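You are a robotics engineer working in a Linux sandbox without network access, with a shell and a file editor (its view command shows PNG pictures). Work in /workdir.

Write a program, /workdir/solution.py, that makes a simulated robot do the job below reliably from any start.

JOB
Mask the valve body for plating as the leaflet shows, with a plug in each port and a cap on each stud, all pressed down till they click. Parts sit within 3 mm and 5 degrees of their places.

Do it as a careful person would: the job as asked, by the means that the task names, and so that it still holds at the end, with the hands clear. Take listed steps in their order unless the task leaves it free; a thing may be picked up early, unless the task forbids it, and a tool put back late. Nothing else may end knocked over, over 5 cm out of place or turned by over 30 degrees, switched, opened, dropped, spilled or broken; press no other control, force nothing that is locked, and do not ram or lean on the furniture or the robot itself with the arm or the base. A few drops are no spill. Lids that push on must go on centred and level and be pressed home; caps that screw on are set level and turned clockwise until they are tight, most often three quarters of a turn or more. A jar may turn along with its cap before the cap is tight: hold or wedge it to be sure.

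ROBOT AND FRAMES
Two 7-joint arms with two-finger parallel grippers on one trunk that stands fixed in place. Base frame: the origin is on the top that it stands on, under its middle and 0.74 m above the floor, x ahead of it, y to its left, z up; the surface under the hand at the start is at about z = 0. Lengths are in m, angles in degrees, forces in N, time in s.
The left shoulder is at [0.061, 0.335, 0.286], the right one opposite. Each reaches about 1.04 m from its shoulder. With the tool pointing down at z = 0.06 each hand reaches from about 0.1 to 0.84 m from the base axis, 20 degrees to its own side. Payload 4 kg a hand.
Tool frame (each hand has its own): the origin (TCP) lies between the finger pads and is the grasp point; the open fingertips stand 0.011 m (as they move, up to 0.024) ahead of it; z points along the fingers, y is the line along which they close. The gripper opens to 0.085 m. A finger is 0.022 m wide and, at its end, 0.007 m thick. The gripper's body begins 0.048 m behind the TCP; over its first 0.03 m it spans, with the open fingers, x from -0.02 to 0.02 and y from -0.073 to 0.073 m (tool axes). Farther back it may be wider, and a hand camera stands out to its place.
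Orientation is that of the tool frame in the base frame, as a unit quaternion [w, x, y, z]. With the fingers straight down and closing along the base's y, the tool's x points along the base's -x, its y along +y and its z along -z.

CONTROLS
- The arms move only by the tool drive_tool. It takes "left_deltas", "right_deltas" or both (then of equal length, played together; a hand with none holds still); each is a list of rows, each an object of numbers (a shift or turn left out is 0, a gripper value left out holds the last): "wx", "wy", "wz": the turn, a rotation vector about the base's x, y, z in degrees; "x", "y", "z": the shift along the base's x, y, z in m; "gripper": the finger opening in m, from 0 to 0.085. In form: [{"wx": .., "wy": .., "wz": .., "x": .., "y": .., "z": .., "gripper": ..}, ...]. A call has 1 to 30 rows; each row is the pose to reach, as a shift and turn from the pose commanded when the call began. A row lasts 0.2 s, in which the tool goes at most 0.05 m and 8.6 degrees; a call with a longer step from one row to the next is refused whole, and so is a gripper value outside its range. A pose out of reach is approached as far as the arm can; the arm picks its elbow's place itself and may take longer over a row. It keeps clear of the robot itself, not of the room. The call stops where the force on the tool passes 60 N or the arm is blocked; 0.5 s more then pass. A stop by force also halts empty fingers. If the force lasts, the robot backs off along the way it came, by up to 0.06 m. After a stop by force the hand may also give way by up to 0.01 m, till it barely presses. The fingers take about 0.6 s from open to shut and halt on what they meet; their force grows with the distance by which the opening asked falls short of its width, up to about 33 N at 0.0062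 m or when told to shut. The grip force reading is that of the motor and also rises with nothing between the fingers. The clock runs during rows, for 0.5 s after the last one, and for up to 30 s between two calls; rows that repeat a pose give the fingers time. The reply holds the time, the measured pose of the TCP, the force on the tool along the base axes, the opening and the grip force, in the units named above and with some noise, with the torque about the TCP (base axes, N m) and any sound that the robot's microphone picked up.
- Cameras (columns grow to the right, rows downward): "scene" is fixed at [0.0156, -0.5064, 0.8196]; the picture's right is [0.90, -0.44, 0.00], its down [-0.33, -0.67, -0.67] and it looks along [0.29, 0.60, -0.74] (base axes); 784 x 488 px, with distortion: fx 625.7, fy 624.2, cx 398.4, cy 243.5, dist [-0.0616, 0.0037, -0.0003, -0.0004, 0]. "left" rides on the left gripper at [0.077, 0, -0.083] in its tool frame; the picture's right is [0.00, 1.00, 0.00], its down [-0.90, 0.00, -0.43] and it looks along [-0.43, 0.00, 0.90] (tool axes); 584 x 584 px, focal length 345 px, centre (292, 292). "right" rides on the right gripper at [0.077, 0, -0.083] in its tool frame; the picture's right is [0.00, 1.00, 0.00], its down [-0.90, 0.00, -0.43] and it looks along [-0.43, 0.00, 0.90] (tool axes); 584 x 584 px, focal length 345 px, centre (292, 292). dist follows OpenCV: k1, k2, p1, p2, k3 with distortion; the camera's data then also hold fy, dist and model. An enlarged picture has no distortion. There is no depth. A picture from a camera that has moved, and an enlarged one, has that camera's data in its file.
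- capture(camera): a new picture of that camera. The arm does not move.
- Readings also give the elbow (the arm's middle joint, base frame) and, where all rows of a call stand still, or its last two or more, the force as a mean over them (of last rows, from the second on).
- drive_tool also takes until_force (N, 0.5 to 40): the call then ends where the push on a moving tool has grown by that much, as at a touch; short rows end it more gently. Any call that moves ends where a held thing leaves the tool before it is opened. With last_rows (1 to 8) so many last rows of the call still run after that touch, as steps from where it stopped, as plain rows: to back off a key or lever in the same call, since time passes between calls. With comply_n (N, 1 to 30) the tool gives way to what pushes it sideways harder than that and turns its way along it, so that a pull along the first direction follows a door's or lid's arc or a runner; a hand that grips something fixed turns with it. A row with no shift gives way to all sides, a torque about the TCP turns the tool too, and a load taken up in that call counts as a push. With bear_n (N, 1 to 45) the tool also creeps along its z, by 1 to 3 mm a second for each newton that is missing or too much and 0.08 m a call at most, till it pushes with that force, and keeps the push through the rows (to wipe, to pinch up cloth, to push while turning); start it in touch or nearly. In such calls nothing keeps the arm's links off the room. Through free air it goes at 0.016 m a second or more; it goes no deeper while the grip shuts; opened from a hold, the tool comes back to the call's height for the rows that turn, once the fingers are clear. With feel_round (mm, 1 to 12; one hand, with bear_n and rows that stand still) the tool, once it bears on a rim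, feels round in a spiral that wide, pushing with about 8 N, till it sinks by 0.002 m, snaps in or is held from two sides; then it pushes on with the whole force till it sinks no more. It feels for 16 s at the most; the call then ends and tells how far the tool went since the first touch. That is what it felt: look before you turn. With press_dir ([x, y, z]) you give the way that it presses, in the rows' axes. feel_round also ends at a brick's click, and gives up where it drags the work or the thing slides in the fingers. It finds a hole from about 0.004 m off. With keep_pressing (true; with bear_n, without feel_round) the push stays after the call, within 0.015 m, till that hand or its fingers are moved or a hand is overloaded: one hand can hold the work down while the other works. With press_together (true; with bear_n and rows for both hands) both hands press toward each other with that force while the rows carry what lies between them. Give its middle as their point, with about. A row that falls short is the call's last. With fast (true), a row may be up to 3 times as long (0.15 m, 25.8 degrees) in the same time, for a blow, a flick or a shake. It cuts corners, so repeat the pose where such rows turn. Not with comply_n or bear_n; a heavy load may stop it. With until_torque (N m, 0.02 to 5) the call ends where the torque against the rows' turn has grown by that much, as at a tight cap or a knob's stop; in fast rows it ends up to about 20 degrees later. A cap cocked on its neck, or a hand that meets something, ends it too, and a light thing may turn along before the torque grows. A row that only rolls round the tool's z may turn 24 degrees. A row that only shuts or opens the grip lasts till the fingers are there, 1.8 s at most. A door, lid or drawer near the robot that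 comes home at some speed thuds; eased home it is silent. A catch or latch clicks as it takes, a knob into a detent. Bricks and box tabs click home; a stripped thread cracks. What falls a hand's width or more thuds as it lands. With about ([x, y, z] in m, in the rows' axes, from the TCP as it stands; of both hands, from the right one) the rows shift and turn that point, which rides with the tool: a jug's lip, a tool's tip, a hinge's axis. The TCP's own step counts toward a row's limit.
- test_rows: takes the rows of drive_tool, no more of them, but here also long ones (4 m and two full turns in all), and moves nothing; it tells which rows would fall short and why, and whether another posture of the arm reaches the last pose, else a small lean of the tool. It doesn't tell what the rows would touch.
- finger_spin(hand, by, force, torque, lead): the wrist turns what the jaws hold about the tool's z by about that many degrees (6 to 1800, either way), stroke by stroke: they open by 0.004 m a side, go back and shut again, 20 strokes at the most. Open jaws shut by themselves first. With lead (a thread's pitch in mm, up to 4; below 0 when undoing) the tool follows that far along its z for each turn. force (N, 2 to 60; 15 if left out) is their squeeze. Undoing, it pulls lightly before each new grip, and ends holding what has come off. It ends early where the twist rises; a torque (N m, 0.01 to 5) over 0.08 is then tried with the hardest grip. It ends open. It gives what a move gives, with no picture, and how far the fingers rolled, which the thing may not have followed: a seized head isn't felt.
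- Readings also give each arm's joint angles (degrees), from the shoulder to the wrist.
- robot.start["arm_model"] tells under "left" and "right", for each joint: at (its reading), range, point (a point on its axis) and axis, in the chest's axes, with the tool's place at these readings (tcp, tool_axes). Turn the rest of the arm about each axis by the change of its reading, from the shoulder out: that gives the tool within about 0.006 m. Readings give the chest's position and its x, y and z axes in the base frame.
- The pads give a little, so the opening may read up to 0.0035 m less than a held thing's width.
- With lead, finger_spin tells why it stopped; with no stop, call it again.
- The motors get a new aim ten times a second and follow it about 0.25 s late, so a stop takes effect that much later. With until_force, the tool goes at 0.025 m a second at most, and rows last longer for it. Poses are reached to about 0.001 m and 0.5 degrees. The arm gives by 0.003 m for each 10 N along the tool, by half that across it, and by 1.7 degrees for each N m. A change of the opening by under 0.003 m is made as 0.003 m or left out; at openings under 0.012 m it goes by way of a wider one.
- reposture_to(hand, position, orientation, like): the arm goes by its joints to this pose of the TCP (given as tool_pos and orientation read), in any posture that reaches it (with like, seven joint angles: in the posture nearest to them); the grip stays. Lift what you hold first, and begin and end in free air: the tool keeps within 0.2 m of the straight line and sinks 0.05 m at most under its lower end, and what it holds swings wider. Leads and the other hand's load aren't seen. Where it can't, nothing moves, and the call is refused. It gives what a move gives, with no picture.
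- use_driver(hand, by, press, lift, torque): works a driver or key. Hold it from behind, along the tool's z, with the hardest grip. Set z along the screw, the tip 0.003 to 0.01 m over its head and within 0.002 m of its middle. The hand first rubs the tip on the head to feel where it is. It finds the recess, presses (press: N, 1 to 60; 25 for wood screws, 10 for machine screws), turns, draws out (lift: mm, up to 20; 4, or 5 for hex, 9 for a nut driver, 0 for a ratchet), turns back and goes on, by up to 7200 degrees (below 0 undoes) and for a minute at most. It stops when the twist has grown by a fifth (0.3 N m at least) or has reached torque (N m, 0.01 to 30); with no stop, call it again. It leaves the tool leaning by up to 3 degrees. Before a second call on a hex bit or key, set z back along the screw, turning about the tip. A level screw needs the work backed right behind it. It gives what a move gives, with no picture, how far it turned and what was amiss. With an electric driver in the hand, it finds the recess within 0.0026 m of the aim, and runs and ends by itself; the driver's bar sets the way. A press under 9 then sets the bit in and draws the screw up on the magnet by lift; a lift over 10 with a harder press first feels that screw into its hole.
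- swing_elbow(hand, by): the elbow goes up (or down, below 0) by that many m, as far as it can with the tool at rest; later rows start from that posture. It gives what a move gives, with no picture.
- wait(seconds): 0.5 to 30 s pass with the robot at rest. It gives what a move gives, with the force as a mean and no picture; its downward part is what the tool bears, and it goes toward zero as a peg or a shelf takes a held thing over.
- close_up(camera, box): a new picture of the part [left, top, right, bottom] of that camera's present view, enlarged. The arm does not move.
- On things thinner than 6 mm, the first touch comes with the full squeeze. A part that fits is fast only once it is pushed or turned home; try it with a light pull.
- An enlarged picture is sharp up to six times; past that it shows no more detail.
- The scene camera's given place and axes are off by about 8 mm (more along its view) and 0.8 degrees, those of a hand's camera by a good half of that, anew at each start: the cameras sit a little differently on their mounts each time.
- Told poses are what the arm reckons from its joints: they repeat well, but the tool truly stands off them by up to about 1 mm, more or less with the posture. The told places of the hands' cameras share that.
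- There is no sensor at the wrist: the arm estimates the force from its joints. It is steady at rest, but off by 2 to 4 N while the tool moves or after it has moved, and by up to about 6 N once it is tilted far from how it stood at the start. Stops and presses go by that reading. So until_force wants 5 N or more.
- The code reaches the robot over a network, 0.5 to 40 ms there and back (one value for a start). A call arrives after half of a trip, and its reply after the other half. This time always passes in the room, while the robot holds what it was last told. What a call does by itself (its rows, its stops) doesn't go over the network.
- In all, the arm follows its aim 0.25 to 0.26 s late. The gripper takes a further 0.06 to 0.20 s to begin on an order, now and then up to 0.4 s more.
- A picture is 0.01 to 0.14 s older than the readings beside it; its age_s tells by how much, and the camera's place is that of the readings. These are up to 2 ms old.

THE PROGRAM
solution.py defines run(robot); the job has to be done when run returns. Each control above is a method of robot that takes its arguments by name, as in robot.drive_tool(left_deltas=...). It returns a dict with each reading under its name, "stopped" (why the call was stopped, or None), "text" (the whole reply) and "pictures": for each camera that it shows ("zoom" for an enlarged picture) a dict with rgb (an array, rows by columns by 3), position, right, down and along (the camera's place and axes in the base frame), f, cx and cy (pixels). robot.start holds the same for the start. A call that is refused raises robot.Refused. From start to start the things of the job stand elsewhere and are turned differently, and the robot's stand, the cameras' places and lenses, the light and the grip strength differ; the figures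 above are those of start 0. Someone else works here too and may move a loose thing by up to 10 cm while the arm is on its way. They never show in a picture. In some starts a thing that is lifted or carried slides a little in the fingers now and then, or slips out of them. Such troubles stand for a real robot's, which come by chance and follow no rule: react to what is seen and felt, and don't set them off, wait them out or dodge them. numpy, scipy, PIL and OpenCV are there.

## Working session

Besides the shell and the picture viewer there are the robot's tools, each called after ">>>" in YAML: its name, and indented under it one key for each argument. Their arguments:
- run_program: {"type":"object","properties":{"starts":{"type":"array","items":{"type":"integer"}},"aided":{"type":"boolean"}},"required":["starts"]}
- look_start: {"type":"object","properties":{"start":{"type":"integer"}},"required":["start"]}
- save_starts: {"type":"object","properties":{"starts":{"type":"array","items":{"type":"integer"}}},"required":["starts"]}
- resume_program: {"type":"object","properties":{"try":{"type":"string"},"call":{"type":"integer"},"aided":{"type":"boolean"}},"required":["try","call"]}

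Start 0 reads:
t: 0.0
left_tool_pos: [0.4478, 0.1045, 0.3185]
left_orientation: [0.0, 0.0, 1.0, 0.0]
left_force: [0.0, 0.0, 0.0]
left_torque: [0.0, 0.0, 0.0]
left_gripper_width: 0.0851
left_grasp_force: 0.0
left_joint angles: [12.7, 21.4, -25.7, 80.1, 9.2, 80.6, 141.6]
left_elbow: [0.209, 0.3031, 0.6791]
right_tool_pos: [0.4626, -0.2854, 0.2823]
right_orientation: [0.001, 0.0, 1.0, 0.001]
right_force: [0.0, 0.0, 0.0]
right_torque: [0.0, 0.0, 0.0]
right_gripper_width: 0.0851
right_grasp_force: 0.1
right_joint angles: [-42.0, 39.3, -84.9, 92.4, 39.3, 84.8, 134.4]
right_elbow: [0.2471, -0.5129, 0.6159]
chest position: [0.0, 0.0001, 0.2857]
chest axes: [[1.0, -0.0002, 0.0], [0.0002, 1.0, 0.0], [0.0, 0.0, 1.0]]
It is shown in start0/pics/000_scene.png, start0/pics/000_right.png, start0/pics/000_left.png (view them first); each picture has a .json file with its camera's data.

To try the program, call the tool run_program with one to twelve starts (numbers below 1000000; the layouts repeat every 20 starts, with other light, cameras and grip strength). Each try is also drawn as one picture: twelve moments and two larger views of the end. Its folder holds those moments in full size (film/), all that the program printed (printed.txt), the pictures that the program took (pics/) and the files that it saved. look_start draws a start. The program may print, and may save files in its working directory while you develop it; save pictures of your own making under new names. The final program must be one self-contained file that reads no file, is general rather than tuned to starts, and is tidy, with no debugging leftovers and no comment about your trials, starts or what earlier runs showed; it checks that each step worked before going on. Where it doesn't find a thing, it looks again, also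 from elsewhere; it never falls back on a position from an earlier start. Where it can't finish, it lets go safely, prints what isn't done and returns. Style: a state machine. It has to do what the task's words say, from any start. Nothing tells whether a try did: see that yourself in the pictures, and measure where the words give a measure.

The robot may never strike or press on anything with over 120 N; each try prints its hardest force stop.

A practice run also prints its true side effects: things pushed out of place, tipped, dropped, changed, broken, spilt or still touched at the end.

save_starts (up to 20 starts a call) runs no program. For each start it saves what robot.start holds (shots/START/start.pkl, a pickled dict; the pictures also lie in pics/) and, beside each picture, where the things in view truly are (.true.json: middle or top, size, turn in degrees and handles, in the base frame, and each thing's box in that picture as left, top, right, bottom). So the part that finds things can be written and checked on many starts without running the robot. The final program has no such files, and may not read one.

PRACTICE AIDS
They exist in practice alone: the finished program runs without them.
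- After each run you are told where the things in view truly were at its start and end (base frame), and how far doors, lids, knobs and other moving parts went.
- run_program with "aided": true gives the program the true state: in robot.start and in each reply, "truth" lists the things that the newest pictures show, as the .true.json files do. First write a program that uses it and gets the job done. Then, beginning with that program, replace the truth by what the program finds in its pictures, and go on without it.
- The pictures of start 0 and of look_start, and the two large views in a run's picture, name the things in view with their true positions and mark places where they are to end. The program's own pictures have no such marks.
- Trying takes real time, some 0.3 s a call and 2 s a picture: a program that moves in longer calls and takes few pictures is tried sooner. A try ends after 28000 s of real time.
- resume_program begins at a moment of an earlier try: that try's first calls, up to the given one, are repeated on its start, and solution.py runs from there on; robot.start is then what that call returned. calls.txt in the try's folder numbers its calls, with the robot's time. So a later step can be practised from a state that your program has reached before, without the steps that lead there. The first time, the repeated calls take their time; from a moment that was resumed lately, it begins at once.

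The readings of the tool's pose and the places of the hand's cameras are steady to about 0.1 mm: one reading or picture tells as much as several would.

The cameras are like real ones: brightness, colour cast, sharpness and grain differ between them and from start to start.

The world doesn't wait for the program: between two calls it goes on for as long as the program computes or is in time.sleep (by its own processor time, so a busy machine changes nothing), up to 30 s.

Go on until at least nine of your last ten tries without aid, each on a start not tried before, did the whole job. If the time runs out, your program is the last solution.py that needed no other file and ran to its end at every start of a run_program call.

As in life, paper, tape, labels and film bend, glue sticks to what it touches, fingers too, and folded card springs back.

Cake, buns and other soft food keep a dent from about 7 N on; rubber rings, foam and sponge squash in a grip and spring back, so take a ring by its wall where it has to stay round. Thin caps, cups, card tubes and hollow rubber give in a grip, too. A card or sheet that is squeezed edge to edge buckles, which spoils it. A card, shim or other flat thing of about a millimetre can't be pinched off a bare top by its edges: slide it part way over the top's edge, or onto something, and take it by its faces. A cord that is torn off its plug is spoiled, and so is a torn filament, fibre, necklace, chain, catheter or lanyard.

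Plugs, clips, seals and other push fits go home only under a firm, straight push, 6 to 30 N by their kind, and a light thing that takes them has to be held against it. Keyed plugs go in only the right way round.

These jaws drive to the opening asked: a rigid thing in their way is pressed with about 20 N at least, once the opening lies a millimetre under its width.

```bash
cd /workdir; ls -laR . | head -50; cat start0/pics/*.json; nproc; free -g; python3 -c "import sys, numpy, scipy, cv2; print(sys.version, numpy.__version__, scipy.__version__, cv2.__version__)"
```

```text
.:
total 16
drwxr-xr-x  4 agent agent 4096 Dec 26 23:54 .
drwxr-xr-x 22 root  root  4096 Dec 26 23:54 ..
drwxr-xr-x  2 agent agent 4096 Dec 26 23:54 pics
drwxr-xr-x  3 agent agent 4096 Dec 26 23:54 start0

./pics:
total 8
drwxr-xr-x 2 agent agent 4096 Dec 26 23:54 .
drwxr-xr-x 4 agent agent 4096 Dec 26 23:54 ..

./start0:
total 12
drwxr-xr-x 3 agent agent 4096 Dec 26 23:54 .
drwxr-xr-x 4 agent agent 4096 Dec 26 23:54 ..
drwxr-xr-x 2 agent agent 4096 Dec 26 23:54 pics

./start0/pics:
total 1356
drwxr-xr-x 2 agent agent   4096 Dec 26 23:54 .
drwxr-xr-x 3 agent agent   4096 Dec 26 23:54 ..
-rw-r--r-- 1 agent agent    191 Jan  1  1970 000_left.json
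-rw-r--r-- 1 agent agent 407355 Jan  1  1970 000_left.png
-rw-r--r-- 1 agent agent    197 Jan  1  1970 000_right.json
-rw-r--r-- 1 agent agent 359817 Jan  1  1970 000_right.png
-rw-r--r-- 1 agent agent    279 Jan  1  1970 000_scene.json
-rw-r--r-- 1 agent agent 594680 Jan  1  1970 000_scene.png
{"position": [0.3701, 0.1047, 0.4022], "right": [-0.0004, 1.0, -0.0002], "down": [0.9033, 0.0004, 0.429], "along": [0.429, 0.0, -0.9033], "f": 345.2, "cx": 292.0, "cy": 292.0, "age_s": 0.038}{"position": [0.3852, -0.2846, 0.3641], "right": [-0.0003, 1.0, 0.0008], "down": [0.9026, -0.0001, 0.4305], "along": [0.4305, 0.0009, -0.9026], "f": 345.2, "cx": 292.0, "cy": 292.0, "age_s": 0.015}{"position": [0.0156, -0.5064, 0.8196], "right": [0.8979, -0.4402, 0.0], "down": [-0.3274, -0.6677, -0.6686], "along": [0.2943, 0.6003, -0.7436], "f": 625.7, "cx": 398.4, "cy": 243.5, "fy": 624.2, "dist": [-0.0616, 0.0037, -0.0003, -0.0004, 0], "model": "radial", "age_s": 0.018}2
               total        used        free      shared  buff/cache   available
Mem:               3           0           3           0           0           3
Swap:              0           0           0
3.13.15 (main, Aug  5 2026, 12:25:43) [GCC 15.3.0] 2.3.5 1.16.1 4.12.0
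```

View /workdir/start0/pics/000_scene.png

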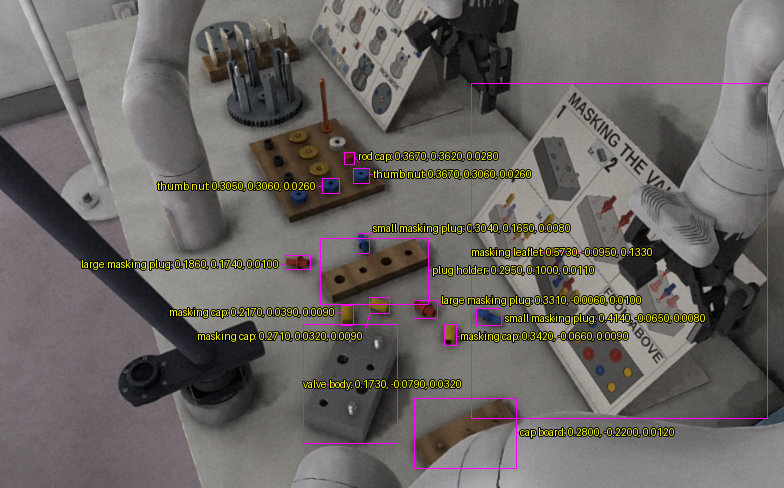

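View /workdir/start0/pics/000_right.png

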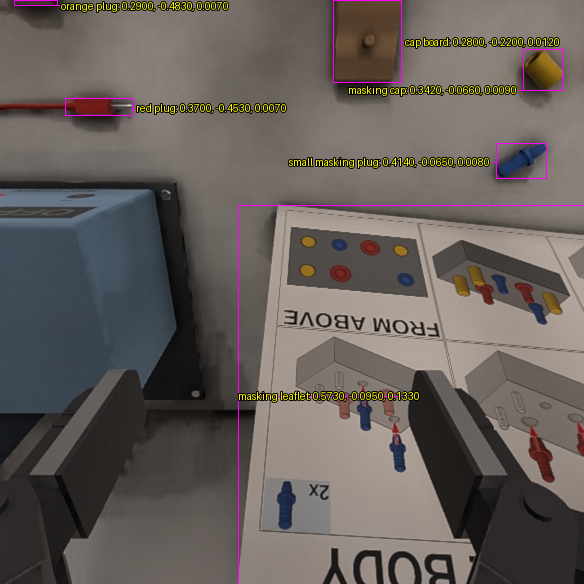

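View /workdir/start0/pics/000_left.png

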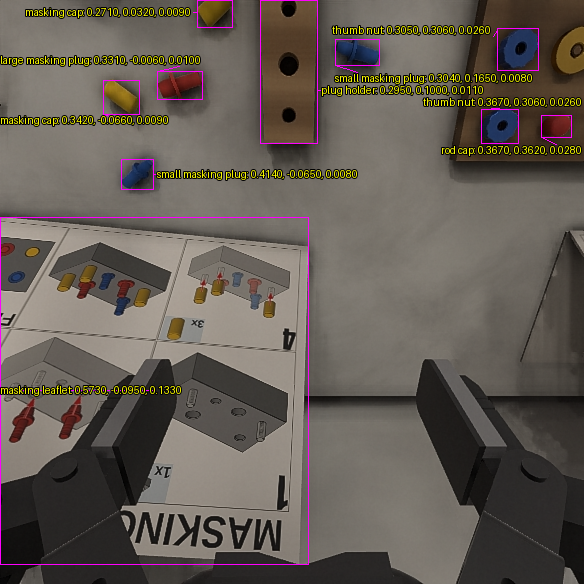

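>>> save_starts:
  starts: [0,1,2,3,4,5,6,7,8,9,10,11,12,13,14,15,16,17,18,19]

```text
shots/0: start.pkl, pics/000_scene.true.json, pics/000_right.true.json, pics/000_left.true.json
shots/1: start.pkl, pics/000_scene.true.json, pics/000_right.true.json, pics/000_left.true.json
shots/2: start.pkl, pics/000_scene.true.json, pics/000_right.true.json, pics/000_left.true.json
shots/3: start.pkl, pics/000_scene.true.json, pics/000_right.true.json, pics/000_left.true.json
shots/4: start.pkl, pics/000_scene.true.json, pics/000_right.true.json, pics/000_left.true.json
shots/5: start.pkl, pics/000_scene.true.json, pics/000_right.true.json, pics/000_left.true.json
shots/6: start.pkl, pics/000_scene.true.json, pics/000_right.true.json, pics/000_left.true.json
shots/7: start.pkl, pics/000_scene.true.json, pics/000_right.true.json, pics/000_left.true.json
shots/8: start.pkl, pics/000_scene.true.json, pics/000_right.true.json, pics/000_left.true.json
shots/9: start.pkl, pics/000_scene.true.json, pics/000_right.true.json, pics/000_left.true.json
shots/10: start.pkl, pics/000_scene.true.json, pics/000_right.true.json, pics/000_left.true.json
shots/11: start.pkl, pics/000_scene.true.json, pics/000_right.true.json, pics/000_left.true.json
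shots/12: start.pkl, pics/000_scene.true.json, pics/000_right.true.json, pics/000_left.true.json
shots/13: start.pkl, pics/000_scene.true.json, pics/000_right.true.json, pics/000_left.true.json
shots/14: start.pkl, pics/000_scene.true.json, pics/000_right.true.json, pics/000_left.true.json
shots/15: start.pkl, pics/000_scene.true.json, pics/000_right.true.json, pics/000_left.true.json
shots/16: start.pkl, pics/000_scene.true.json, pics/000_right.true.json, pics/000_left.true.json
shots/17: start.pkl, pics/000_scene.true.json, pics/000_right.true.json, pics/000_left.true.json
shots/18: start.pkl, pics/000_scene.true.json, pics/000_right.true.json, pics/000_left.true.json
shots/19: start.pkl, pics/000_scene.true.json, pics/000_right.true.json, pics/000_left.true.json
```

```bash
cd /workdir; ls -R shots/0; cat shots/0/pics/000_scene.true.json; echo; python3 -c "
import pickle
d=pickle.load(open('shots/0/start.pkl','rb'))
for k,v in d.items():
    if k=='pictures':
        for c,p in v.items(): print(c,{a:(b if a!='rgb' else b.shape) for a,b in p.items()})
    else: print(k,repr(v))
"
```

```text
shots/0:
pics
start.pkl

shots/0/pics:
000_left.json
000_left.png
000_left.true.json
000_right.json
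000_right.png
000_right.true.json
000_scene.json
000_scene.png
000_scene.true.json
{"time_s": 0.0, "things": [{"name": "valve body", "centre": [0.173, -0.079, 0.032], "size": [0.15, 0.084, 0.064], "yaw": 45.0, "tilt": 0, "foot_top_z": [0.0, 0.064], "box": [303, 324, 397, 443]}, {"name": "large masking plug", "centre": [0.331, -0.006, 0.01], "size": [0.023, 0.023, 0.041], "yaw": 162.0, "tilt": 104, "foot_top_z": [-0.008, 0.029], "box": [413, 300, 437, 318]}, {"name": "large masking plug", "centre": [0.186, 0.174, 0.01], "size": [0.023, 0.023, 0.041], "yaw": 136.0, "tilt": 104, "foot_top_z": [-0.006, 0.026], "box": [285, 255, 310, 269]}, {"name": "small masking plug", "centre": [0.304, 0.165, 0.008], "size": [0.018, 0.018, 0.041], "yaw": 20.0, "tilt": 97, "foot_top_z": [-0.005, 0.022], "box": [357, 233, 369, 253]}, {"name": "small masking plug", "centre": [0.414, -0.065, 0.008], "size": [0.018, 0.018, 0.041], "yaw": 3.0, "tilt": 97, "foot_top_z": [-0.005, 0.022], "box": [476, 308, 501, 325]}, {"name": "masking cap", "centre": [0.217, 0.039, 0.009], "size": [0.017, 0.017, 0.028], "yaw": 64.0, "tilt": 90, "foot_top_z": [0.0, 0.017], "box": [341, 305, 353, 325]}, {"name": "masking cap", "centre": [0.342, -0.066, 0.009], "size": [0.017, 0.017, 0.028], "yaw": 144.0, "tilt": 90, "foot_top_z": [0.0, 0.018], "box": [444, 324, 456, 345]}, {"name": "masking cap", "centre": [0.271, 0.032, 0.009], "size": [0.017, 0.017, 0.028], "yaw": 127.0, "tilt": 90, "foot_top_z": [0.0, 0.017], "box": [369, 297, 389, 313]}, {"name": "masking leaflet", "centre": [0.573, -0.095, 0.133], "size": [0.42, 0.193, 0.265], "yaw": -96.0, "tilt": 0, "foot_top_z": [0.0, 0.265], "box": [471, 83, 767, 418]}, {"name": "cap board", "centre": [0.28, -0.22, 0.012], "size": [0.05, 0.14, 0.024], "yaw": -90.0, "tilt":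 0, "foot_top_z": [0.0, 0.024], "box": [414, 398, 516, 468]}, {"name": "red plug", "centre": [0.37, -0.453, 0.007], "size": [0.013, 0.013, 0.058], "yaw": 90.0, "tilt": 90, "foot_top_z": [0.0, 0.013]}, {"name": "plug holder", "centre": [0.295, 0.1, 0.011], "size": [0.05, 0.176, 0.022], "yaw": -90.0, "tilt": 0, "foot_top_z": [0.0, 0.022], "box": [320, 238, 428, 304]}, {"name": "thumb nut", "centre": [0.367, 0.306, 0.026], "size": [0.03, 0.03, 0.016], "yaw": -90.0, "tilt": 0, "foot_top_z": [0.018, 0.034], "box": [353, 168, 369, 183]}, {"name": "thumb nut", "centre": [0.305, 0.306, 0.026], "size": [0.03, 0.03, 0.016], "yaw": -90.0, "tilt": 0, "foot_top_z": [0.018, 0.034], "box": [322, 178, 339, 193]}, {"name": "orange plug", "centre": [0.29, -0.483, 0.007], "size": [0.013, 0.013, 0.058], "yaw": 90.0, "tilt": 90, "foot_top_z": [0.0, 0.013]}, {"name": "rod cap", "centre": [0.367, 0.362, 0.028], "size": [0.019, 0.019, 0.016], "yaw": -90.0, "tilt": 0, "foot_top_z": [0.02, 0.036], "box": [344, 152, 354, 164]}]}
stopped None
text 't: 0.0\nleft_tool_pos: [0.4478, 0.1045, 0.3185]\nleft_orientation: [0.0, 0.0, 1.0, 0.0]\nleft_force: [0.0, 0.0, 0.0]\nleft_torque: [0.0, 0.0, 0.0]\nleft_gripper_width: 0.0851\nleft_grasp_force: 0.0\nleft_joint angles: [12.7, 21.4, -25.7, 80.1, 9.2, 80.6, 141.6]\nleft_elbow: [0.209, 0.3031, 0.6791]\nright_tool_pos: [0.4626, -0.2854, 0.2823]\nright_orientation: [0.001, 0.0, 1.0, 0.001]\nright_force: [0.0, 0.0, 0.0]\nright_torque: [0.0, 0.0, 0.0]\nright_gripper_width: 0.0851\nright_grasp_force: 0.1\nright_joint angles: [-42.0, 39.3, -84.9, 92.4, 39.3, 84.8, 134.4]\nright_elbow: [0.2471, -0.5129, 0.6159]\nchest position: [0.0, 0.0001, 0.2857]\nchest axes: [[1.0, -0.0002, 0.0], [0.0002, 1.0, 0.0], [0.0, 0.0, 1.0]]'
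t 0.0
left_tool_pos [0.4478, 0.1045, 0.3185]
left_orientation [0.0, 0.0, 1.0, 0.0]
left_force [0.0, 0.0, 0.0]
left_torque [0.0, 0.0, 0.0]
left_gripper_width 0.0851
left_grasp_force 0.0
left_joint angles [12.7, 21.4, -25.7, 80.1, 9.2, 80.6, 141.6]
left_elbow [0.209, 0.3031, 0.6791]
right_tool_pos [0.4626, -0.2854, 0.2823]
right_orientation [0.001, 0.0, 1.0, 0.001]
right_force [0.0, 0.0, 0.0]
right_torque [0.0, 0.0, 0.0]
right_gripper_width 0.0851
right_grasp_force 0.1
right_joint angles [-42.0, 39.3, -84.9, 92.4, 39.3, 84.8, 134.4]
right_elbow [0.2471, -0.5129, 0.6159]
chest position [0.0, 0.0001, 0.2857]
chest axes [[1.0, -0.0002, 0.0], [0.0002, 1.0, 0.0], [0.0, 0.0, 1.0]]
scene {'position': array([ 0.0156, -0.5064,  0.8196]), 'right': array([ 0.8979, -0.4402,  0.    ]), 'down': array([-0.3274, -0.6677, -0.6686]), 'along': array([ 0.2943,  0.6003, -0.7436]), 'f': 625.7, 'cx': 398.4, 'cy': 243.5, 'fy': 624.2, 'dist': array([-0.0616,  0.0037, -0.0003, -0.0004,  0.    ]), 'model': 'radial', 'age_s': 0.018, 'rgb': (488, 784, 3)}
right {'position': array([ 0.3852, -0.2846,  0.3641]), 'right': array([-3.e-04,  1.e+00,  8.e-04]), 'down': array([ 9.026e-01, -1.000e-04,  4.305e-01]), 'along': array([ 4.305e-01,  9.000e-04, -9.026e-01]), 'f': 345.2, 'cx': 292.0, 'cy': 292.0, 'age_s': 0.015, 'rgb': (584, 584, 3)}
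left {'position': array([0.3701, 0.1047, 0.4022]), 'right': array([-4.e-04,  1.e+00, -2.e-04]), 'down': array([9.033e-01, 4.000e-04, 4.290e-01]), 'along': array([ 0.429 ,  0.    , -0.9033]), 'f': 345.2, 'cx': 292.0, 'cy': 292.0, 'age_s': 0.038, 'rgb': (584, 584, 3)}
arm_model {'left': {'at': [12.73, 21.42, -25.7, 80.09, 9.24, 80.58, 141.62], 'range': [[-175.0, 175.0], [-126.0, 126.0], [-175.0, 175.0], [2.0, 145.0], [-175.0, 175.0], [-117.0, 117.0], [-175.0, 175.0]], 'point': [[0.06, 0.33, -0.1283], [0.0612, 0.3352, 0.0], [0.1375, 0.3245, 0.1959], [0.2087, 0.3026, 0.3927], [0.3661, 0.1699, 0.3596], [0.4479, 0.1048, 0.3422], [0.4478, 0.1047, 0.1748]], 'axis': [[0.0, 0.0, -1.0], [0.2203, 0.9754, 0.0], [0.3563, -0.0805, 0.9309], [0.5923, 0.79, -0.1584], [0.7732, -0.6126, -0.1639], [0.621, 0.7838, -0.0001], [-0.0002, 0.0001, -1.0]], 'slides': [False, False, False, False, False, False, False], 'tcp': [0.4477, 0.1047, 0.0327], 'tool_axes': [[-1.0, 0.0001, 0.0002], [0.0001, 1.0, 0.0001], [-0.0002, 0.0001, -1.0]]}, 'right': {'at': [-41.99, 39.25, -84.92, 92.41, 39.26, 84.84, 134.4], 'range': [[-175.0, 175.0], [-126.0, 126.0], [-175.0, 175.0], [2.0, 145.0], [-175.0, 175.0], [-117.0, 117.0], [-175.0, 175.0]], 'point': [[0.06, -0.33, -0.1283], [0.0564, -0.334, 0.0], [0.1511, -0.4278, 0.1629], [0.2467, -0.5131, 0.3299], [0.3887, -0.3611, 0.3155], [0.4624, -0.2856, 0.3061], [0.4625, -0.2853, 0.1386]], 'axis': [[0.0, 0.0, 1.0], [0.6691, 0.7432, 0.0], [-0.4702, 0.4233, -0.7744], [-0.5141, 0.5818, 0.6302], [-0.697, -0.7116, 0.0885], [-0.7145, 0.6997, -0.0002], [-0.0012, -0.0009, 1.0]], 'slides': [False, False, False, False, False, False, False], 'tcp': [0.4627, -0.2852, -0.0034], 'tool_axes': [[-1.0, 0.0001, -0.0012], [0.0001, 1.0, 0.0009], [0.0012, 0.0009, -1.0]]}}
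```

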